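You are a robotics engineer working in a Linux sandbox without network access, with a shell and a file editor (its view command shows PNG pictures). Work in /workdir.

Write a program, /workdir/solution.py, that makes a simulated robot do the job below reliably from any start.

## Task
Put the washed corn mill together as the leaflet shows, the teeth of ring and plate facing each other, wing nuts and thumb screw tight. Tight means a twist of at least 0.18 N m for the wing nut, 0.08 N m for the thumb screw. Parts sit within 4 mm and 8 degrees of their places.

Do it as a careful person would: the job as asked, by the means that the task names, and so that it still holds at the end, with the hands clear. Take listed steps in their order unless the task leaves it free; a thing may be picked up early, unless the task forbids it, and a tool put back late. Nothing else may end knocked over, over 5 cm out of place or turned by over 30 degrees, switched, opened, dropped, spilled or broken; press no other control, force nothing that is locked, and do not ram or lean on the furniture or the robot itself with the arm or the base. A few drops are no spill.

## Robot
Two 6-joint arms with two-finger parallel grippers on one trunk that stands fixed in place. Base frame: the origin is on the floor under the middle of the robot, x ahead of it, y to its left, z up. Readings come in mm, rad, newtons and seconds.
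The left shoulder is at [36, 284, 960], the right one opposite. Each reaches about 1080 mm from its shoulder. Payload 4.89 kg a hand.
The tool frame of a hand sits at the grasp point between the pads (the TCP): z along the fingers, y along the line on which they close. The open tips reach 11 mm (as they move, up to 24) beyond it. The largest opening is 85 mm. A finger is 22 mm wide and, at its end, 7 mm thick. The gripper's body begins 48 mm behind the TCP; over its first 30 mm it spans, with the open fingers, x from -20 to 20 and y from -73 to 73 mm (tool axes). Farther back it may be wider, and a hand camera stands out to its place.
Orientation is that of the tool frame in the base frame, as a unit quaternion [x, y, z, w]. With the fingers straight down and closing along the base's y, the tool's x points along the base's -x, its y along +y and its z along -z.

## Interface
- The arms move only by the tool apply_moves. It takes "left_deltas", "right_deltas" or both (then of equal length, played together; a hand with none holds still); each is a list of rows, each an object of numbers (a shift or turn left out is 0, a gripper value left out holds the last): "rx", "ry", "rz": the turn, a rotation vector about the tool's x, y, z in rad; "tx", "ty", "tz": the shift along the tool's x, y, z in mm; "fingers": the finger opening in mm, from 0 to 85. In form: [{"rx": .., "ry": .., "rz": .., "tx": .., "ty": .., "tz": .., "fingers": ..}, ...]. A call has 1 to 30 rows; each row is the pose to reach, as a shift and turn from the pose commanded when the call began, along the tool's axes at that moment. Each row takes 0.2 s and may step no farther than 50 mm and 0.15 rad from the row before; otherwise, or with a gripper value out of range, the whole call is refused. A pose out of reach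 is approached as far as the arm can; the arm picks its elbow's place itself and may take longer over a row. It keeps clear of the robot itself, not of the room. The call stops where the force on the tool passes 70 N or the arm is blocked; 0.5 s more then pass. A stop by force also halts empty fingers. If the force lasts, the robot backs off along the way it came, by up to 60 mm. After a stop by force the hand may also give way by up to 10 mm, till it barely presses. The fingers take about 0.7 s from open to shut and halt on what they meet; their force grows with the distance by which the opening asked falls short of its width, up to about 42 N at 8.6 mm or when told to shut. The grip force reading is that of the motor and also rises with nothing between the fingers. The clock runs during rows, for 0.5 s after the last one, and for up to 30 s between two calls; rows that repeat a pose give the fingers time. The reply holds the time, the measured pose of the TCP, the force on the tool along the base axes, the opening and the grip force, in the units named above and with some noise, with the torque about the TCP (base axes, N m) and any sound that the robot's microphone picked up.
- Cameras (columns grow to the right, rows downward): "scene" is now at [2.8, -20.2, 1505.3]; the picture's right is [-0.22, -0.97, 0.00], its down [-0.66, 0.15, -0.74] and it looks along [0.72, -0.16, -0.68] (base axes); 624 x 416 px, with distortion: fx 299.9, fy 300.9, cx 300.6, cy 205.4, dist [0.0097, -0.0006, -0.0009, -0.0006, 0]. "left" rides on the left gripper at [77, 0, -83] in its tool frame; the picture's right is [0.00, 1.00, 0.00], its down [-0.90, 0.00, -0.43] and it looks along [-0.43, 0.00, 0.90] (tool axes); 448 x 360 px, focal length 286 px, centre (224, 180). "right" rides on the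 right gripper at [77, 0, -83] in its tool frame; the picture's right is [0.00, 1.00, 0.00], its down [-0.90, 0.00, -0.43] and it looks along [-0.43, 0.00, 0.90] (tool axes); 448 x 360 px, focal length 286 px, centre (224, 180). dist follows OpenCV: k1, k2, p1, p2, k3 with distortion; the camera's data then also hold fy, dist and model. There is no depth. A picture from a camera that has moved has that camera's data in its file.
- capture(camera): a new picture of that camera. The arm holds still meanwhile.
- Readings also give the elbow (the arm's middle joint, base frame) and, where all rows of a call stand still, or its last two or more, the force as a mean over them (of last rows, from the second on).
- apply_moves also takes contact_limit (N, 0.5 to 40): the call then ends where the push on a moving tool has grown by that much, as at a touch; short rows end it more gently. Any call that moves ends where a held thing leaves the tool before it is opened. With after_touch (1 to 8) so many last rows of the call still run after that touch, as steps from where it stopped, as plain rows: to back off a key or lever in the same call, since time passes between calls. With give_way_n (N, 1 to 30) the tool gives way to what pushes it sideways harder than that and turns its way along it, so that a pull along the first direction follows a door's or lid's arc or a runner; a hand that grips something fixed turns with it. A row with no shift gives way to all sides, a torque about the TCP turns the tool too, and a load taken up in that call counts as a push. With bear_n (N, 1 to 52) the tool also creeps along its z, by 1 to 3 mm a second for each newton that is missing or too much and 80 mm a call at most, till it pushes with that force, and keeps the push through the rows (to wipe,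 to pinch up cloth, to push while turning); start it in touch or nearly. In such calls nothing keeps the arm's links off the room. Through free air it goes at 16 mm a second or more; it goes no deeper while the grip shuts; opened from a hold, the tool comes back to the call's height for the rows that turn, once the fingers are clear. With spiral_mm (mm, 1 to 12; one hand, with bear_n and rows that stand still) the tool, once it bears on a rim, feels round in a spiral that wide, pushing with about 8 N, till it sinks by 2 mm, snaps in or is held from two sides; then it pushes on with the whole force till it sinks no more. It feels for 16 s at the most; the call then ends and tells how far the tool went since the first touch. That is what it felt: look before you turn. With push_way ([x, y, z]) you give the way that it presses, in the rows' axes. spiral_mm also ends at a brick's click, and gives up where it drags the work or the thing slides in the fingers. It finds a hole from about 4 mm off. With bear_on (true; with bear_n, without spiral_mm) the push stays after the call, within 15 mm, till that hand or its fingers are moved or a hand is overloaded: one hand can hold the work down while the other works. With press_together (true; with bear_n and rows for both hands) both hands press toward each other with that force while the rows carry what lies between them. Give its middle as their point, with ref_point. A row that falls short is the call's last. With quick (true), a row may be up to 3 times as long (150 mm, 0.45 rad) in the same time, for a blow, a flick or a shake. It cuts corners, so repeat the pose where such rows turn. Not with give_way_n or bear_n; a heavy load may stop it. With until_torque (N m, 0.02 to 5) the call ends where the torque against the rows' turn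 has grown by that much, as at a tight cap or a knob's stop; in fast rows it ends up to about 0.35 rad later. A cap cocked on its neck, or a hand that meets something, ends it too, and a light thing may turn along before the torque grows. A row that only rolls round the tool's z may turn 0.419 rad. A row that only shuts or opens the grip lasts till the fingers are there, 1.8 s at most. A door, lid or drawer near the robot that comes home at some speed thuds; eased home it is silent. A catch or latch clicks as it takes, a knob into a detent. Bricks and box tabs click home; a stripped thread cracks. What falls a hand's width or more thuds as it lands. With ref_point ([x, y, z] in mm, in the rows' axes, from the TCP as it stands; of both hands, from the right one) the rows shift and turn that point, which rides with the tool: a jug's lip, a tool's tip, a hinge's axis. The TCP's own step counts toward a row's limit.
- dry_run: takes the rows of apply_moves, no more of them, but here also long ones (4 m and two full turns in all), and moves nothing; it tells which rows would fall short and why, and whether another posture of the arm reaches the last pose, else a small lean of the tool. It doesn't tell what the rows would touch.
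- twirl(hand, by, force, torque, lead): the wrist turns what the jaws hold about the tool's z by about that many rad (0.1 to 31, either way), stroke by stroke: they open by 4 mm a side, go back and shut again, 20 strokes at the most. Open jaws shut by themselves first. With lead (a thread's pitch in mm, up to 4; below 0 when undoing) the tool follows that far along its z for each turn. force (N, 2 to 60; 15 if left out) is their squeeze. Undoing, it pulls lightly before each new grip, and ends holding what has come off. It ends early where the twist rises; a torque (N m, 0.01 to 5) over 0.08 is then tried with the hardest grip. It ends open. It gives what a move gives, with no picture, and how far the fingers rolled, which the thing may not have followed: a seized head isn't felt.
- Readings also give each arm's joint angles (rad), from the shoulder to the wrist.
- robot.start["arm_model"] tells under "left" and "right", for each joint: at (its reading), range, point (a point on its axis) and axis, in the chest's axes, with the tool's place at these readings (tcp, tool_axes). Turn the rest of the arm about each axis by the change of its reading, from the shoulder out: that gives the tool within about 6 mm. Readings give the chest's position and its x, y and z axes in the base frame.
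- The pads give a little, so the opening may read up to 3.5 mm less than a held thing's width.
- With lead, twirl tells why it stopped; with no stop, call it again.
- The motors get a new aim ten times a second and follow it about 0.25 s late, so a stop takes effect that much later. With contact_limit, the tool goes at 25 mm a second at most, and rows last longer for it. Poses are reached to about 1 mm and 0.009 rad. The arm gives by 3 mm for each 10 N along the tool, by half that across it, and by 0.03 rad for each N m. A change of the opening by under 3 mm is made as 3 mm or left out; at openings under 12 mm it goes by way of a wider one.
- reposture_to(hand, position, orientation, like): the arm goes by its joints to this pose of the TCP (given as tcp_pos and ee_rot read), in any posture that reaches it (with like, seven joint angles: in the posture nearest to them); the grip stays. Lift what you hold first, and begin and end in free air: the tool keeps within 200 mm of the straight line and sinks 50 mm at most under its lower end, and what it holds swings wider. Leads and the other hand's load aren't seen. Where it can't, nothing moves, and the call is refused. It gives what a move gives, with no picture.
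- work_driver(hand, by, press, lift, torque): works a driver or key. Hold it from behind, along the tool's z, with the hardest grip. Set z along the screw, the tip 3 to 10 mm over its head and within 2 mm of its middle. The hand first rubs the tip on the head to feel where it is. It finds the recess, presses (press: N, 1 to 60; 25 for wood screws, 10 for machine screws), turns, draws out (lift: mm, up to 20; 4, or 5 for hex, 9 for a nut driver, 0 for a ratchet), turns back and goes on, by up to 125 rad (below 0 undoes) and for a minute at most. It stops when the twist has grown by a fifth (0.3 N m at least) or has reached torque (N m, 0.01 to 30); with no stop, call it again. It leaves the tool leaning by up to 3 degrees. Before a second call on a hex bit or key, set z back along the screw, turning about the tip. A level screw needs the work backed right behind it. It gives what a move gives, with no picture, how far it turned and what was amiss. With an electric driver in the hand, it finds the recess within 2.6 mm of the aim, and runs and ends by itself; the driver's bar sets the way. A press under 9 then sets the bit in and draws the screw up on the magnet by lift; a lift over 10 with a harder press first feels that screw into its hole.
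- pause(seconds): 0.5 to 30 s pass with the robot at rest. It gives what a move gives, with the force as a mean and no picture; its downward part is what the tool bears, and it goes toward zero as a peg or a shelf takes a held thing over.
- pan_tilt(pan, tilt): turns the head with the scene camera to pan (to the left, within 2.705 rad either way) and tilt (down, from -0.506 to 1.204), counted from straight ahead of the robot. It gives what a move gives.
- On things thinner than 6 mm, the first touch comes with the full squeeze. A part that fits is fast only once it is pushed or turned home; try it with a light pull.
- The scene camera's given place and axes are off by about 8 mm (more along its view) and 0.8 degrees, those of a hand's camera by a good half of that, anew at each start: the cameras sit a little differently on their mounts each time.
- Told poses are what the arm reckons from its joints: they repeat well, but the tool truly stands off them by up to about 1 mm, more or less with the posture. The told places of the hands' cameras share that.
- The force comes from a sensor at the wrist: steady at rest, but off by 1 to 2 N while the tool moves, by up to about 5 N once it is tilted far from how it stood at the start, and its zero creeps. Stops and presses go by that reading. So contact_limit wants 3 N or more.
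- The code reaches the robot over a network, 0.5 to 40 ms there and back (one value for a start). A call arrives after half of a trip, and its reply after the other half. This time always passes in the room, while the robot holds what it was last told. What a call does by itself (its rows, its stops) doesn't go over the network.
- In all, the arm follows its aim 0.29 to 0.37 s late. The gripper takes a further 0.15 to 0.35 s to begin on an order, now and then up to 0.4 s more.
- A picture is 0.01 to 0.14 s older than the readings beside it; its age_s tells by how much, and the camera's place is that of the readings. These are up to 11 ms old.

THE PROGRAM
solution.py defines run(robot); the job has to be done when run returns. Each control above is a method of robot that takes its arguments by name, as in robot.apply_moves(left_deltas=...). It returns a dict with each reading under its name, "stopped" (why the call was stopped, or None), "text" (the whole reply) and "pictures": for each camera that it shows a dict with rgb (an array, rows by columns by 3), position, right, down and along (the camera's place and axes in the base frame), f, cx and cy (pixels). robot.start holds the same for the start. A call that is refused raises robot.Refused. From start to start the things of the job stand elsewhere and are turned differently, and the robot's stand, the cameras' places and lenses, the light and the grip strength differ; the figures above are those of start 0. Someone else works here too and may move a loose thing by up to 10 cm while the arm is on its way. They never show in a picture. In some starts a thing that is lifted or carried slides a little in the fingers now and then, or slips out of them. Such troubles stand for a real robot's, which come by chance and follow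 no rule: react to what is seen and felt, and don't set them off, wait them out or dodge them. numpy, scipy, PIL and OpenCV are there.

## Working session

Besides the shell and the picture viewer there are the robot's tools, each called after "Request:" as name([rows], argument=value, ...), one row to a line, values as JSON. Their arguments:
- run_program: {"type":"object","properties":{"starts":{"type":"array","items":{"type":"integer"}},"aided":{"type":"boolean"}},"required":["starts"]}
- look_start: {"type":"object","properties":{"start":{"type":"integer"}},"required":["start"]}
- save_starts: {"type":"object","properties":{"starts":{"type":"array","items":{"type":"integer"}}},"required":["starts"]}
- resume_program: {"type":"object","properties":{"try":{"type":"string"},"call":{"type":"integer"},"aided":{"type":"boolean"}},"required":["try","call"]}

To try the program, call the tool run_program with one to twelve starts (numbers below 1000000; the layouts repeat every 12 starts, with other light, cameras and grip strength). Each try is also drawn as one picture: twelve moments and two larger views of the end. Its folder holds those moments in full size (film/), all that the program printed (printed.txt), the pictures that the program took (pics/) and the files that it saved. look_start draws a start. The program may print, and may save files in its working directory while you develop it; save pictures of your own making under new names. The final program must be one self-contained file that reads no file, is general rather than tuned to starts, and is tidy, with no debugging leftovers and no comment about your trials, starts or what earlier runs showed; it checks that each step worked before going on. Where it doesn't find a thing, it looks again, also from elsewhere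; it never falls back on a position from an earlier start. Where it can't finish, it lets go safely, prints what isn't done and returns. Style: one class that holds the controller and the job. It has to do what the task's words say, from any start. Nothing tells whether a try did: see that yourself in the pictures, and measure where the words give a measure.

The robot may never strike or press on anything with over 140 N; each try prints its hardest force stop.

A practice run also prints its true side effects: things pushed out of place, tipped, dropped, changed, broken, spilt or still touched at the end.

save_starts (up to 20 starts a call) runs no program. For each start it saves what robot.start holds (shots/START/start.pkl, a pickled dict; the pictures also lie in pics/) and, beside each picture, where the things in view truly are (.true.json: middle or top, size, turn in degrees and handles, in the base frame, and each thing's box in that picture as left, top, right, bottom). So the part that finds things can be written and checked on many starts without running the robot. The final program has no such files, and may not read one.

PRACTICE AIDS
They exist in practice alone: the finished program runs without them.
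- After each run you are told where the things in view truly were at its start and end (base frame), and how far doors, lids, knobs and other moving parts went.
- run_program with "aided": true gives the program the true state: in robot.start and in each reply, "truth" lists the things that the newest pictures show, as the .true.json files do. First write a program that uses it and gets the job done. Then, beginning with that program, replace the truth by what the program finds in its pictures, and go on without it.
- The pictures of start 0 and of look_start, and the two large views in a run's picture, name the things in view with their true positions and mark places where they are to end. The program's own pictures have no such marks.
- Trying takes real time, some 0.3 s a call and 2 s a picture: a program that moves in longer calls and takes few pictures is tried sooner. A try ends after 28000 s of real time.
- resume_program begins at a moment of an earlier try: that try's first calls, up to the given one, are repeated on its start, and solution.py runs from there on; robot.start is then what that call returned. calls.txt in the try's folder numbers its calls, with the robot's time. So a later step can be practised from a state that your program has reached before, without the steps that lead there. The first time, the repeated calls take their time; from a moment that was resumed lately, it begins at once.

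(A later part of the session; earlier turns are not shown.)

```bash
cd /workdir; ls; ls src w; cat w/dr.sh; cat w/seg.sh
```

```text
pics
runs
shots
solution.py
src
start0
w
src:
a_geometry.py
b_models.py
c_arm.py
d_vision.py
e_motion.py
f_looking.py
g_planning.py
h_handling.py
i_threads.py
j_job.py

w:
a.png
at.py
b.png
b1.py
ba0.py
build.py
c1.py
c2.py
c2.sh
c3.py
cal.pkl
chk.py
cl.py
crank039.pkl
d1.py
d2.py
d3.py
dev.py
dr.sh
e1.py
e2.py
e3.py
e4.py
ed.py
final.py
final_v1.py
final_v2.py
geo.py
hard1.txt
hard2.txt
hard8.txt
i1.py
ih.py
ih2.py
k1.py
k2.py
k3.py
k4.py
kin.py
l1.py
lay0.pkl
lay10.pkl
lay11.pkl
lay2.pkl
lay3.pkl
lay4.pkl
lay5.pkl
lay6.pkl
lay7.pkl
lay8.pkl
lay9.pkl
lf.py
lf2.py
lg.sh
lib0.py
m1.py
m2.py
m3.py
m4.py
m4lib.py
m5.py
mc.py
mc2.py
mc3.py
mc4.py
mc5.py
mont.py
moved.py
nuts.py
o1.txt
o2.txt
o24.png
o26.png
o27.png
o28.png
o29.png
o30.png
o31.png
o32.png
o33.png
o34.png
o35.png
off.py
old_solution.py
p1.py
p2.py
p3.py
p4.py
p5.py
p6.py
p7.py
r1.py
seg.sh
short.sh
src_034
src_039
src_040
sum.sh
sv.py
t1.py
t10.py
t11.py
t12.py
t13.py
t2.py
t3.py
t4.py
t5.py
t6.py
t7.py
t8.py
t9.py
tr.py
v1.py
view.py
x1.py
#!/bin/bash
for d in /workdir/runs/$1*; do echo "== ${d##*/} $(grep checkpoint $d/log.txt | tail -1 | cut -c14-)"; grep -E "^DROP|^LANDED|^SKIP|^Setback|Error" $d/log.txt | grep -v "slipped out" | sed -E 's/\.0?([] ,])/\1/g; s/array//; s/None//; s/[(),]//g; s/^LANDED drop([0-9]+) [a-z ]+/->\1/; s/^DROP (.*) from/@\1/; s/^Setback: (the )?/!/; s/dev limit//' | tr '\n' ' ' | tr '@' '\n'; echo; done
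#!/bin/bash
# seg.sh 030_73 from_ck to_ck [pattern] [width]
awk -v a=$2 -v b=$3 '/== checkpoint/{c=$3; if(c>=a&&c<b) printf "[%s] ",c" p"$9; next} c>=a&&c<b' /workdir/runs/${1%_*}_start${1#*_}/log.txt | grep -E "${4:-.}" | grep -v "changed by as much\|absent" | sed -E 's/([0-9]\.[0-9][0-9])[0-9]+/\1/g; s/\.([] ])/\1/g; s/-0([] ])/0\1/g' | cut -c1-${5:-170}
```

```bash
cd /workdir; bash w/dr.sh 043 | cut -c1-420
```

```text
== 043_start137  1795 clock 4424.0 cpu 845 pic 246 MB 338
!auger is no longer where it was. 
auger [-0 113 149] ->81[4 118 18] [188 31 32] 14 near seat 
ring [0 47 149] ->156[-12 -3 21] [7 58 58] 85 near seat !spacer seems to have been moved. !hand was held up. 
plate [1 46 150] !plate does not go in. ->412[-131 299 8] [18 58 58] 90 near seat 
collar [-0 44 149] ->522[1 34 147] [16 21 22] 6 near seat 
yoke [0 71 159] ->561[1 72 143] [53 128 37] 0 near seat 
wing nut [51 58 166] ->597[25 302 10] [34 15 21] 180 near seat 
wing nut [-52 59 157] ->858[-51 59 151] [34 15 21] 0 near seat 
spacer [1 -155 149] ->1002[101 -220 5] [12 26 27] 90 near seat 
crank [1 -189 104] ->1080[-84 -133 24] [78 26 137] 90 near seat 
thumb screw [-2 -128 196] ->1222[-151 -114 5] [24 13 29] 104 near seat 
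hopper [-1 -43 238] ->1425[-613 -207 -703] [96 96 76] 180 near seat !hopper cannot be made out. !hopper is nowhere to be seen. !hopper is nowhere to be seen. SKIP hopper  
cup [-0 22 32] ->1788[2 20 28] [60 57 35] 0 near seat 
== 043_start138  1571 clock 3613.2 cpu 458 pic 214 MB 308

auger [-1 35 149] ->73[-42 111 20] [188 31 32] 111 near seat 
ring [-1 37 149] !hand was held up. ->171[-147 -138 29] [7 58 58] 5 near seat !spacer seems to have been moved. !hopper seems to have been moved. 
plate [-1 43 149] ->262[-0 17 148] [18 58 58] 155 near seat 
collar [-1 52 149] ->300[35 168 8] [16 21 22] 90 near seat 
yoke [-0 72 175] ->374[89 432 26] [53 128 37] 86 near seat !hopper seems to have been moved. 
wing nut [52 59 161] ->564[52 59 152] [34 15 21] 0 near seat 
wing nut [-53 58 167] ->709[-77 185 7] [34 15 21] 90 near seat !fingers did not close well on the wing nut. 
spacer [0 -145 149] ->964[1 -111 149] [12 26 27] 20 near seat 
crank [-0 -174 105] ->1037[0 -156 105] [78 26 137] 1 near seat 
thumb screw [-1 -127 185] ->1097[0 -127 185] [24 13 29] 1 near seat 
hopper [-1 -46 233] ->1331[-0 -45 214] [96 96 76] 0 near seat 
lid [-1 -45 274] ->1373[1 -45 262] [100 98 35] 0 near seat 
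cup [0 21 35] !cup does not go in. ->1523[-98 199 17] [60 57 35] 0 near seat 
== 043_start139  1508 clock 3824.7 cpu 1234 pic 264 MB 304

auger [-1 113 150] ->66[7 119 19] [188 31 32] 4 near seat 
ring [-1 42 149] !hand was held up. ->150[-51 290 29] [7 58 58] 18 near seat 
plate [-0 61 148] ->208[-98 21 9] [18 58 58] 90 near seat !crank seems to have been moved. 
collar [-1 60 148] ->320[-10 224 10] [16 21 22] 54 near seat !wing nut seems to have been moved. 
yoke [-1 72 169] ->409[113 240 18] [53 128 37] 180 near seat 
wing nut [53 59 167] ->535[116 344 7] [34 15 21] 90 near seat 
wing nut [-52 59 152] ->815[-52 59 152] [34 15 21] 0 near seat 
spacer [1 -155 149] ->925[-160 93 13] [12 26 27] 162 near seat 
crank [1 -190 104] ->1050[-96 -145 13] [78 26 137] 89 near seat 
thumb screw [-15 -128 200] ->1148[0 -136 6] [24 13 29] 104 near seat !there is no way to take hold of the thumb screw. !there is no way to take hold of the thumb screw. !there is no way to take hold of the thumb screw. !there is no way to take hold of the thumb screw. !there is no way to take hold of the thumb screw. !there is no way to take hold of the thumb screw. !there is no way to take hold of the thumb screw. !
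hopper [0 -45 228] !hopper does not go in. ->1351[-141 -144 38] [96 96 76] 0 near seat 
lid [-1 -46 280] ->1434[9 -48 267] [100 98 35] 11 near seat 
cup [-0 21 30] ->1499[2 21 29] [60 57 35] 0 near seat 
== 043_start140  1782 clock 5067.9 cpu 1499 pic 212 MB 330
!hand was held up. 
auger [-0 -18 150] ->104[0 -50 149] [188 31 32] 3 near seat !ring has turned in the fingers. 
ring [-1 56 150] ->161[45 64 41] [7 58 58] 90 near seat !hopper seems to have been moved. 
plate [-0 31 149] ->316[-0 17 149] [18 58 58] 89 near seat !there is no way to take hold of the collar. !there is no way to take hold of the collar. !hand was held up. !there is no way to take hold of the collar. !hand was held up. 
collar [0 49 149] ->500[142 -15 10] [16 21 22] 54 near seat !collar cannot be made out. !collar cannot be made out. SKIP collar  
yoke [-0 87 176] ->709[1 182 18] [53 128 37] 0 near seat 
wing nut [52 59 154] ->822[52 59 152] [34 15 21] 0 near seat 
wing nut [-52 59 152] ->941[-52 59 152] [34 15 21] 0 near seat 
spacer [0 -166 149] ->1050[20 -172 14] [12 26 27] 116 near seat !collar seems to have been moved. !collar is nowhere to be seen. 
crank [-1 -201 105] ->1210[1 -168 47] [78 26 137] 81 near seat !thumb screw cannot be made out. !thumb screw is nowhere to be seen. !thumb screw is nowhere to be seen. SKIP thumb screw  SKIP hopper  
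cup [-1 22 35] !cup does not go in. ->1750[-102 190 17] [60 57 35] 0 near seat 
== 043_start141  1375 clock 3307.6 cpu 425 pic 212 MB 301

auger [-0 67 149] ->69[-9 91 27] [188 31 32] 19 near seat 
ring [0 6 149] ->147[0 7 149] [7 58 58] 0 near seat 
plate [0 50 149] ->231[0 16 148] [18 58 58] 33 near seat 
collar [0 49 149] ->266[50 251 10] [16 21 22] 162 near seat 
yoke [0 72 175] ->346[51 351 26] [53 128 37] 86 near seat 
wing nut [52 58 161] ->475[52 58 152] [34 15 21] 0 near seat 
wing nut [-52 59 166] ->639[-80 18 7] [34 15 21] 90 near seat 
spacer [-0 -150 150] ->817[-55 -235 6] [12 26 27] 90 near seat 
crank [-0 -189 104] ->891[44 -172 20] [78 26 137] 82 near seat 
thumb screw [-1 -128 197] ->1039[-79 -270 6] [24 13 29] 104 near seat 
hopper [-0 -45 218] ->1221[-0 -45 214] [96 96 76] 0 near seat 
lid [0 -45 279] ->1253[-1 -46 262] [100 98 35] 0 near seat 
cup [1 22 29] ->1368[0 21 29] [60 57 35] 0 near seat 
== 043_start143  2015 clock 5320.1 cpu 1052 pic 241 MB 346
!fingers did not close well on the auger. 
auger [-0 63 150] ->105[-13 85 28] [188 31 32] 56 near seat !yoke seems to have been moved. 
ring [0 38 150] !hand was held up. ->242[-117 135 29] [7 58 58] 6 near seat 
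plate [-0 62 149] ->329[12 15 26] [18 58 58] 90 near seat 
collar [0 61 149] ->421[-29 154 8] [16 21 22] 90 near seat 
yoke [0 72 161] ->542[2 72 144] [53 128 37] 0 near seat 
wing nut [-52 58 161] !wing nut has turned in the fingers. ->798[-51 59 151] [34 15 21] 0 near seat 
spacer [1 -149 149] ->917[-26 -126 13] [12 26 27] 115 near seat 
crank [1 -190 105] ->1025[-4 -152 74] [78 26 137] 38 near seat 
thumb screw [0 -127 192] ->1161[161 -343 6] [24 13 29] 104 near seat 
hopper [-1 -43 238] !hand was held up. ->1339[-170 540 -709] [96 96 76] 61  !hopper cannot be made out. !hopper is nowhere to be seen. !hopper cannot be made out. SKIP hopper  
cup [-0 22 35] !cup does not go in. ->1975[-110 181 17] [60 57 35] 0 near seat 
```

```bash
cd /workdir; cat src/j_job.py
```

```text
    # -------------------------------------------------------------------------------- the job

    def bring(self, part, aside=False):
        """Takes a part to its seat, or else to a place on the table from where it can go there.
        Where no hand can get at it, it makes room."""
        self.map_obstacles(part)
        plan, to_seat = self.plan_move(part, aside)
        if plan is None or len(part.misses) > 3 and part.steps % 4 == 0:
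            hindrance = None if aside or plan else self.hindrance(part)
            if hindrance is None:
                self.push_aside(part)
            else:
                self.put_aside(hindrance)
            return
        for visit in (plan.take, plan.put):
            self.find_ways(visit, self.best_way_out)
        try:
            self.take(part, plan.take)
            if to_seat:
                self.put(plan.put)
            else:
                self.lay_down(plan.put)
        except Setback as setback:
            distrust(part.kind, plan.take.grasp, 0.15 if isinstance(setback, Mishap) or part.misses else 1.5)
            raise

    def put_aside(self, part):
        """Moves a part that is in the way to a free spot of the table."""
        self.locate(part)
        part.fitted = False
        self.bring(part, aside=True)
        self.examine(part)

    def in_the_way(self, part):
        """The loose parts that lie close to a part's way into its seat."""
        way = cKDTree(self.sweep_of(part))
        return [loose for loose in self.loose_parts(but=part)
                if way.query(apply(loose.pose, loose.kind.coarse))[0].min() < 45]

    def recover(self):
        """Gets the hands into free air, and lays down what they hold."""
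        for hand in self.hands:
            self.get_clear(hand)
        self.check_hold()
        if self.hold is None:
            return
        hold = self.hold
        grasp = SimpleNamespace(held=hold.held, tool=inverse(hold.held), grip=hold.grasp.grip, sound=True, cost=0)
        kind = with_grasps(SimpleNamespace(**vars(hold.part.kind)), [grasp])
        leans = [0 * Z] + [0.6 * direction(azimuth * DEG, np.pi / 2) for azimuth in range(0, 360, 90)]
        stops = self.stopovers(kind, [grasp.tool[:3, :3] @ unit(lean - Z) for lean in leans])
        for stop in sorted(stops, key=lambda stop: stop.cost + stop.least[HANDS.index(hold.hand), 0]):
            site = stop.make()
            plan = self.plan_carry(site, site, [hold.hand])
            if plan is not None:
                self.lay_down(plan.put)
                return
        raise Setback(f"there is nowhere to lay the {kind.name} down")

    def advance(self, part):
        """Looks at a part and does the next thing that it needs."""
        if self.is_near_seat(part):
            self.inspect(part)
        if part.fitted:
            if not part.tight:
                self.tighten(part)
                self.doubted.append(part)
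            return
        for loose in self.in_the_way(part):
            self.put_aside(loose)
        if not self.is_near_seat(part):
            self.examine(part)
            if self.is_near_seat(part):
                return
        self.bring(part)

    def undone(self):
        return [part for part in self.parts if not (part.fitted and part.tight)]

    def step(self, part):
        """Clears up after the last step, then settles a doubt or else gets on with a part."""
        self.recover()
        if self.doubted:
            self.locate(self.doubted.pop(0))
        else:
            self.advance(part)

    def attempt(self, action, *arguments):
        """Does something and tells whether it went through. No error may leave the robot holding a part."""
        try:
            action(*arguments)
        except Exception as error:
            print(f"Setback: {error}.")
            isinstance(error, (Setback, self.robot.Refused)) or print(traceback.format_exc())  #DBG
            return False
        return True

    def work(self):
        """Goes through the leaflet. A part is left behind only when it is seen to be in place."""
        while self.doubted or self.undone():
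            part = (self.doubted or self.undone())[0]
            part.steps += 1
            step_begins(self, part)  #DBG
            if part.steps > PATIENCE:
                raise Setback(f"the {part.kind.name} could not be fitted")
            self.attempt(self.step, part)

    def withdraw(self):
        """Leaves the hands empty and clear of the work."""
        self.recover()
        for hand in self.hands:
            self.fold_away(hand)

    def assemble(self):
        """Does the whole job, or as much of it as can be done."""
        if self.attempt(self.get_bearings) or self.attempt(self.get_bearings):
            self.attempt(self.work)
        for _ in range(4):
            if self.attempt(self.withdraw):
                break
        names = [part.kind.name for part in self.undone()]
        print("Not done: " + ", ".join(names) if names else "The mill is put together.")
```

```bash
cd /workdir; bash w/seg.sh 043_140 1200 1760 | head -120
```

```text
[1210 p171] LANDED drop1210 crank (array([1., -168., 47]), [78.0, 26.0, 137.0], 81) near seat
[1217 p171]  inspect 2 0.11 0.14 mill 0.63 [-0.13 -31.69 -49.41] [20.64 -3.05 -0.76] at [2.1 -171.5 47.9] up [0.05 0.35 0.93] err [1.5 -3.6 1.2]
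found crank [0] 
found collar [0.05 0.05 0.03 0 0 0 0] 
found crank [0 0.37] at [0.6 -168.1 48.3] up [-0.03 -0.99 0.14] err [0 -0.2 1.7]
found collar [0.42 0.36 0.33 0.18 0.07 0.05 0.04 0.03 0 0] 
 tumbled 0.33 0.33 0
examined crank 2 0.33 at [0.2 -168.1 45.6] up [0 -0.99 0.16] err [-0.5 -0.2 -1]
[1241 p175]  inspect 2 0.58 0.58 mill 0.56 [-0.06 0.57 0.24] [4.58 -0.02 -0.5] at [-0.1 -110.6 149.7] up [1 -0.02 -0.08] err [-0.5 0.3 1.1]
[1245 p177]  tumbled 0.32 0.32 0
examined crank 2 0.32 at [0.2 -167.9 46] up [-0.01 -0.99 0.16] err [-0.5 0 -0.6]
 chain 3 r 7.2 w24 ox0 d11.0 | lean10 az84 s1 c5.1 | lean18 az-90 s1 c6.0 >> r 3.8 w26 ox4 d7.0 | lean43 az-90 s1 c6.0 | lean44 az-90 s1 c6.0 [0, 39, 1]
 pre-grasp 0.54 0.42 [0.03 0.42 0.04] [0.07 0.19 0.09] at [0.4 -167.5 46.6] up [-0.01 -0.99 0.16] err [-0.3 0.4 -0.1]
 at grasp [0.18 0.22 0.02 0 0 0] [-2.9 0.7 0.3]
 closed 24.6 25.6 25.8 [-2.7 0.7 0.8]
 lifted 25.3 [-2.5 0.4 -1.8] [-0.17 -0.36 0.08]
 in hand 0.56 0.56 [-0.28 -0.52 0.63] [0.64 0.54 0.24] at [-141.4 29.9 57.4] up [0.01 -1 0.02] err [-0.3 -0.7 -0.3]
 laid [-0.1 -0.31 -0.56] [-2.1 1.1 0.1]
[1267 p181]  tumbled 0.4 0.4 0
examined crank 2 0.4 at [-140.3 29.5 37.3] up [0 -1 0.03] err [-0.2 -0.1 -1.4]
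 still lid 2 0.42
 plan r 3.8 w26 ox4 d7.0 | lean43 az-90 s1 c6.0 | lean44 az-90 s1 c6.0
 pre-grasp 0.57 0.41 [-0.17 0.24 -0.32] [-0.04 0.09 -0.13] at [-140.3 29.8 38.8] up [0 -1 0.03] err [-0.2 0.2 0.1]
 at grasp [-0.28 -0.25 -0.15 0 0 0] [-1.3 0.6 -0.5]
 closed 26 24.8 25.5 [-1.3 0.7 -0.1]
 lifted 24.8 [-1.4 0.6 -2.5] [-0.03 -0.13 -0.13]
 in hand 0.65 0.65 [-0.08 -0.33 -0.03] [0.25 0.01 -0.09] at [-30.2 -230.5 119.6] up [0 0 1] err [-0.1 -0.5 0]
 in hand 0.66 0.66 [0 0 0] [0 0 0] at [0 -199.7 105.2] up [0 0 1] err [0.2 -0.8 0.6]
 drift [0.52 0.43 0.16] clearance 0
 pushed [0 0] gap 0.0 skew 0.1 [0.02 0 -0.16] [-1 -0.4 -0.9]
[1290 p186]  inspect 2 0.55 0.55 mill 0.6 [0.13 0.14 0.26] [1.46 0.09 -0.37] at [-0.1 -156.1 104.6] up [0 0.03 1] err [-0.7 -1.2 -0.1]
##### thumb screw
[1295 p188]  tumbled 0.4 0.41 1
examined thumb screw 2 0.4 at [-143.4 -213.2 5.2] up [0.15 0.96 -0.24] err [0.8 -0.7 -0.5]
 rather collar than thumb screw 0.4
 rather collar than thumb screw 0.33
found thumb screw [0.4 0.41 0.07 0 0 0 0] 
found collar [0.54] at [-145.4 -207.5 5.8] up [1 0.05 0.08] err [-288.2 -191.1 -3.8]
found thumb screw [0.05 0.05 0.04 0.02 0 0 0] 
found thumb screw [0.25 0.24 0.09 0.07 0.04 0 0 0] 
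found thumb screw [0.25 0.24 0.09 0.07 0.04 0 0 0] 
found thumb screw [0.27 0.25 0.22 0.2 0.13 0.08 0.06 0.05 0.04 0] 
 rather collar than thumb screw 0.27
 rather collar than thumb screw 0.25
found thumb screw [0.27 0.25 0.22] at [-50 70.2 128.3] up [-0.41 0.85 -0.33] err [95.3 282.3 122.5]
 tumbled 0.04 0.04 1
examined thumb screw 2 0.04 at [-56.2 70.9 18.6] up [-0.34 0.93 -0.15] err [89.1 282.9 12.9]
found thumb screw [0.31 0.29 0.28 0.27 0.26 0.2 0.18 0.11 0] 
 rather collar than thumb screw 0.36
found thumb screw [0.36 0.5] at [71.3 10.7 104.9] up [-0.79 0.13 0.6] err [216.3 222.4 99.2]
 tumbled 0.02 0.03 11
examined thumb screw 2 0.03 at [62 16.5 104.3] up [0.62 -0.3 0.72] err [207.1 228.2 98.6]
found thumb screw [0.27 0.26 0.08 0.05 0.04 0.04 0.04 0.02 0 0] 
 rather collar than thumb screw 0.39
 rather collar than thumb screw 0.41
found thumb screw [0.39 0.41 0.12 0.07 0.05 0.04 0.03 0 0 0] 
found thumb screw [0.33 0.28 0.12 0.09 0.07 0.05 0.05 0 0 0] 
found thumb screw [0.33 0.28 0.12 0.09 0.09 0.07 0.05 0 0 0] 
found thumb screw [0.33 0.28 0.12 0.09 0.09 0.07 0.05 0.01 0 0] 
 rather collar than thumb screw 0.33
 rather collar than thumb screw 0.28
found thumb screw [0.33 0.28 0.12 0.09 0.09 0.07 0.05 0.01 0 0] 
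 rather collar than thumb screw 0.33
found thumb screw [0.33 0.32 0.05 0.04 0.03 0 0 0] 
 rather collar than thumb screw 0.33
found thumb screw [0.33 0.32 0.05 0.04 0.03 0 0 0] 
 rather collar than thumb screw 0.33
found thumb screw [0.33 0.32 0.05 0.04 0.03 0 0 0] 
 rather collar than thumb screw 0.33
 rather collar than thumb screw 0.32
found thumb screw [0.33 0.32 0.05 0.04 0.03 0 0 0] 
 rather collar than thumb screw 0.38
found thumb screw [0.38 0.31 0.21 0.07 0.06 0.06 0.06 0.02 0 0] 
 rather collar than thumb screw 0.38
found thumb screw [0.38 0.31 0.21 0.07 0.06 0.06 0.06 0.02 0 0] 
 rather collar than thumb screw 0.38
found thumb screw [0.38 0.31 0.21 0.07 0.06 0.06 0.06 0.02 0 0] 
 rather collar than thumb screw 0.38
 rather collar than thumb screw 0.31
found thumb screw [0.38 0.31 0.21] at [-82.5 -337.1 7.8] up [0.04 0.98 0.17] err [61.2 -125 2.2]
 tumbled 0.01 0.02 38
examined thumb screw 2 0.02 at [-78.6 -328.2 16.8] up [-0.04 -0.21 -0.98] err [65.2 -116.1 11.1]
found thumb screw [] 
Setback: the thumb screw cannot be made out.
[1396 p196] found thumb screw [0.06 0.01] 
found thumb screw [0.34] at [-219.6 20.6 19.1] up [-0.77 -0.64 0.05] err [-74.6 233.3 13.4]
 tumbled 0.02 0.02 32
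examined thumb screw 2 0.02 at [-215.4 20 15.1] up [-0.37 0.01 -0.93] err [-70.3 232.7 9.4]
found thumb screw [0.04 0] 
found thumb screw [0.17 0.11 0.1 0.06 0.03 0 0 0 0] 
found thumb screw [0.26 0.21 0.04 0.02 0 0 0 0] 
found thumb screw [0.26 0.21 0.08 0.06 0 0 0 0] 
found thumb screw [0.26 0.21 0.07 0.06 0 0 0 0] 
 rather collar than thumb screw 0.26
 rather collar than thumb screw 0.21
found thumb screw [0.26 0.21 0.07 0.06 0 0 0 0] 
found thumb screw [0.32 0.28 0.25 0.2 0.17 0.09 0.06 0 0 0] 
found thumb screw [0.32 0.28 0.25 0.2 0.17 0.09 0.06 0 0 0] 
found thumb screw [0.32 0.28 0.25 0.2 0.17 0.09 0.06 0 0 0] 
found thumb screw [0.32] at [-211.1 14.2 9.1] up [-0.66 -0.53 0.54] err [-66.1 226.9 3.4]
 tumbled 0.04 0.04 4
examined thumb screw 2 0.04 at [-213.6 15.3 9.1] up [-0.65 -0.51 0.57] err [-68.5 227.9 3.4]
found thumb screw [0.04 0] 
found thumb screw [0.28 0.21 0.2 0.2 0.09 0.08 0.05 0 0 0] 
found thumb screw [0.31 0.3 0.21 0.08 0.04 0.04 0 0 0 0] 
found thumb screw [0.31 0.3 0.11 0.08 0.07 0 0 0 0 0] 
found thumb screw [0.31 0.3 0.11 0.08 0.07 0 0 0 0 0] 
 rather collar than thumb screw 0.31
 rather collar than thumb screw 0.3
found thumb screw [0.31 0.3 0.11 0.08 0.07 0 0 0 0 0] 
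found thumb screw [0.28 0.25 0.21 0.11 0.09 0.08 0.06 0 0 0] 
found thumb screw [0.28 0.25 0.21 0.11 0.09 0.08 0.06 0 0 0] 
found thumb screw [0.28 0.25 0.21 0.11 0.09 0.08 0.06 0 0 0] 
 rather collar than thumb screw 0.28
 rather collar than thumb screw 0.25
found thumb screw [0.28 0.25 0.21 0.11 0.09 0.08 0.06 0 0 0] 
 rather collar than thumb screw 0.34
found thumb screw [0.34 0.32 0.25 0.06 0.06 0 0 0] 
 rather collar than thumb screw 0.34
found thumb screw [0.34 0.32 0.25 0.06 0.06 0 0 0] 
```

```bash
cd /workdir; bash w/seg.sh 043_140 316 709 | uniq | head -110
```

```text
[316 p57] LANDED drop316 plate (array([-0., 17., 149]), [18.0, 58.0, 58.0], 89) near seat
[324 p57]  inspect 2 0.61 0.61 mill 0.51 [0.03 -0.3 -1.5] [-1 0 0.06] at [0 16.5 147.2] up [0 1 -0.02] err [0.1 -0.6 -1.5]
##### collar
[328 p59]  tumbled 0.66 0.66 0
examined collar 2 0.66 at [-156.4 52.5 10.5] up [1 0.06 -0.04] err [-0.2 -1 -0.2]
 plan l 6.3 w21 ox7 d2.5 | lean15 az10 s1 c2.4 | lean15 az179 s1 c3.5
 pre-grasp 0.6 0.55 [-0.01 0.87 -0.05] [0.04 0 -2.46] at [-156.4 53.4 11.2] up [1 0.06 -0.04] err [-0.2 -0.1 0.5]
 at grasp [-0.72 0.72 -0.22 0 0 0] [1.8 -1.2 1.2]
 closed 21.8 21.6 25.7 [1.7 -1 2.4]
 lifted 21.1 [1.6 -1.2 0.1] [0.15 0.23 -0.08]
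[345] apply_moves heard: thud|stopped in row 30 (left hand): the held thing left the tool; the commanded pose is now the measured one
Setback: the collar slipped out of the fingers.
[348 p62]  inspect 2 0.23 0.23 mill 0.53 [3.89 0.62 0.15] [-0.39 0 0.83] at [3.9 34.4 149.1] up [0 1 -0.01] err [19 50.3 126.3]
found collar [0.56] at [-15.6 -18.1 21.5] up [1 0.01 -0.02] err [-0.7 -2.2 -1.2]
 tumbled 0.56 0.56 0
examined collar 2 0.56 at [-14.6 -17.1 21.9] up [1 -0.01 0] err [0.4 -1.2 -0.8]
[362 p66]  inspect 2 0.52 0.52 mill 0.48 [-0.1 -0.39 -1.66] [-1.06 0 -0.3] at [-0.1 16.4 147.1] up [0 1 -0.02] err [0 -0.7 -1.6]
[366 p68]  tumbled 0.56 0.56 0
examined collar 2 0.56 at [-14.8 -16.7 22.8] up [1 0.03 -0.03] err [0.1 -0.8 0.1]
Setback: there is no way to take hold of the collar.
[371 p70]  tumbled 0.57 0.57 0
examined collar 2 0.57 at [-13.4 -16.5 21.4] up [1 -0.04 -0.04] err [1.5 -0.6 -1.3]
 push right -1 [7.87 28.95 -0.01] [0.68 0.57 -0.47]
[384 p72]  tumbled 0.55 0.56 0
examined collar 2 0.55 at [-13.9 -16.6 20.4] up [1 -0.05 0] err [1 0.4 -2.3]
Setback: there is no way to take hold of the collar.
[389 p74]  tumbled 0.54 0.55 0
examined collar 2 0.54 at [-14.4 -17.1 22.6] up [1 -0.07 0.01] err [0.5 -0.2 -0.1]
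 push right -1 [15.1 25.92 -0.01] [0.8 0.37 -0.47]
[402 p76]  tumbled 0.46 0.47 1
examined collar 2 0.46 at [-14.5 -16.8 21.6] up [0.99 -0.15 0] err [0.5 0.1 -1.1]
 push right -1 [7.87 28.95 -0.01] [0.8 0.37 -0.47]
[413 p78]  tumbled 0.53 0.53 0
examined collar 2 0.53 at [-14.7 -16.6 21] up [1 0.01 0.02] err [0.2 0.3 -0.7]
 push right -1 [7.87 28.95 -0.01] [0.92 -0.09 -0.37]
[425 p80]  tumbled 0.51 0.52 0
examined collar 2 0.51 at [-15.3 -15.1 20.7] up [1 0.02 0.03] err [0.6 -0.2 -1]
 push right -1 [7.55 12.96 0] [0.68 0.57 -0.47]
[441 p82]  tumbled 0.53 0.53 3
examined collar 2 0.53 at [-14.1 -16.2 20.8] up [1 -0.02 -0.01] err [-0.1 -0.3 -1.9]
 push left 1 [0.06 15 0] [0.83 0 -0.56]
Setback: the hand was held up.
[453 p84]  tumbled 0.5 0.5 0
examined collar 2 0.5 at [-13.9 -16.4 22.1] up [1 -0.03 0] err [0 -0.5 -0.6]
Setback: there is no way to take hold of the collar.
[460 p86]  tumbled 0.56 0.56 0
examined collar 2 0.56 at [-14.4 -16.4 21.9] up [1 -0.01 0.01] err [-0.5 -0.4 -0.9]
 push right -1 [0.08 20 0] [0.68 0.57 -0.47]
Setback: the hand was held up.
[469 p88]  tumbled 0.47 0.49 6
examined collar 2 0.49 at [-14.1 -17.3 25.7] up [0.77 0.62 -0.16] err [-0.2 -1.4 3]
 chain 1 l 12.1 w21 ox-7 d2.5 | lean64 az159 s-1 c1.1 | lean55 az89 s1 c1.8 [0, 1]
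 pre-grasp 0.57 0.48 [-1.64 1.41 -0.21] [0 0.01 -0.68] at [-15.7 -15.9 25.5] up [0.77 0.62 -0.16] err [-1.8 0 2.8]
 at grasp [-0.05 0.62 -0.68 0 0 0] [-2.8 0.2 -4.5]
 closed 21.8 21.6 25.8 [-3.3 1.4 -4.4]
 lifted 21.6 [-2.6 0.4 -4.8] [-0.14 -0.59 0.04]
 in hand 0.41 0.41 [0.62 0.63 0.56] [-0.57 -0.05 0.18] at [-1.4 84.3 148.3] up [0.78 0.62 0] err [-0.1 0.2 3.6]
 in hand 0.41 0.41 [0 0 0] [0 0 0] at [-0.6 59.4 148.9] up [0.78 0.62 0] err [-0.4 0.3 3.1]
 drift [-0.11 -0.28 0.13] clearance 0
[496] apply_moves heard: thud
DROP collar from [0 49 149]
 pushed [0 0] gap 14.2 skew 0.2 [-0.16 0 0.79] [1.3 1.2 1.1]
Setback: the collar slipped out of the fingers.
[500 p93] LANDED drop500 collar (array([142., -15., 10]), [16.0, 21.0, 22.0], 54) near seat
[510 p93]  inspect 2 0.08 0.08 mill 0.54 [-3.2 16.53 0.94] [-1.83 0.01 2.98] at [-3.2 50.3 149.8] up [0.79 0.61 -0.03] err [-145 66.2 140.1]
found collar [0.59] at [142.6 -18.8 11] up [0.98 0.03 0.18] err [0.5 -3.4 1.3]
examined collar 0 0.0 
found collar [0.59] at [142.3 -16.6 10.8] up [1 -0.03 -0.02] err [0.3 -1.2 1.1]
 tumbled 0.41 0.45 9
examined collar 1 0.45 at [142.3 -10.8 2.1] up [1 0.01 -0.02] err [0.2 4.5 -7.6]
[528 p96]  inspect 2 0.58 0.58 mill 0.52 [-0.06 -0.45 -1.57] [-0.52 0 0.03] at [-0.1 16.3 147.2] up [0 1 -0.01] err [0 -0.8 -1.5]
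[532 p98] examined collar 0 0.0 
found collar [0.53] at [142.2 -15.9 10.6] up [1 -0.01 0.03] err [0.1 -0.6 0.9]
examined collar 0 0.0 
found collar [0.58] at [142.5 -16.6 10.7] up [1 0.04 0.04] err [0.4 -1.3 1]
examined collar 0 0.0 
 rather thumb screw than collar 0.33
found collar [0.57 0.61] at [142.6 -16.7 9.2] up [0.21 0.98 0.04] err [0.5 -1.4 -0.5]
examined collar 1 0.0 
found collar [0.33 0.34 0.31 0.18 0.13 0.07 0 0] 
Setback: the collar cannot be made out.
[553 p98] found collar [0.62 0.61 0.63 0.29 0.09 0.08 0 0 0 0] 
found collar [0.5 0.5 0.5 0.08 0.06 0.03 0.02 0 0 0] 
found collar [0.5 0.5 0.08 0.06 0.05 0.03 0 0 0 0] 
 rather wing nut than collar 0.18
found collar [0.5 0.5 0.08 0.06 0.05 0.03 0 0 0 0] 
found collar [0.42 0.41 0.4 0.42 0.42 0.1 0.09 0.09 0 0] 
found collar [0.41 0.41 0.43 0.41 0.25 0.2 0.14 0.1 0 0] 
found collar [0.41 0.41 0.43 0.41 0.25] at [63.1 53.1 118.9] up [0.72 0.29 0.64] err [-78.7 68.8 109.1]
examined collar 2 0.0 
found collar [0.55 0.55 0.25 0.09 0.05 0 0 0 0 0] 
found collar [0.51 0.51 0.52 0.08 0.03 0 0 0 0 0] 
found collar [0.48 0.47 0.47 0.14 0.08 0.06 0.06 0 0 0] 
found collar [0.42 0.42 0.43 0.43 0.08 0.06 0.04 0 0 0] 
found collar [0.42 0.42 0.42 0.43 0.43 0.08 0.06 0.04 0 0] 
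 rather wing nut than collar 0.18
 rather wing nut than collar 0.19
found collar [0.42 0.42 0.42 0.43 0.43 0.08 0.06 0.04 0 0] 
found collar [0.42 0.42 0.19 0.12 0.1 0.1 0.08 0.08 0.06 0.05] 
 rather wing nut than collar 0.18
found collar [0.42 0.42 0.19] at [56.1 76.9 4] up [-0.15 0.98 0.14] err [-85.6 92.5 -5.7]
 tumbled 0.01 0.01 4
examined collar 2 0.01 at [53.4 77.1 1.9] up [-0.74 -0.67 -0.04] err [-88.3 92.8 -7.8]
found collar [0.01 0] 
found collar [0.56] at [142.5 -16.6 10.8] up [1 0.01 -0.01] err [0.4 -1.3 1]
examined collar 0 0.0 
found collar [0.6] at [142.6 -16.3 10.7] up [1 -0.02 0] err [0.5 -0.9 1]
examined collar 0 0.0 
Setback: the collar cannot be made out.
[665 p100] SKIP collar dev limit
```

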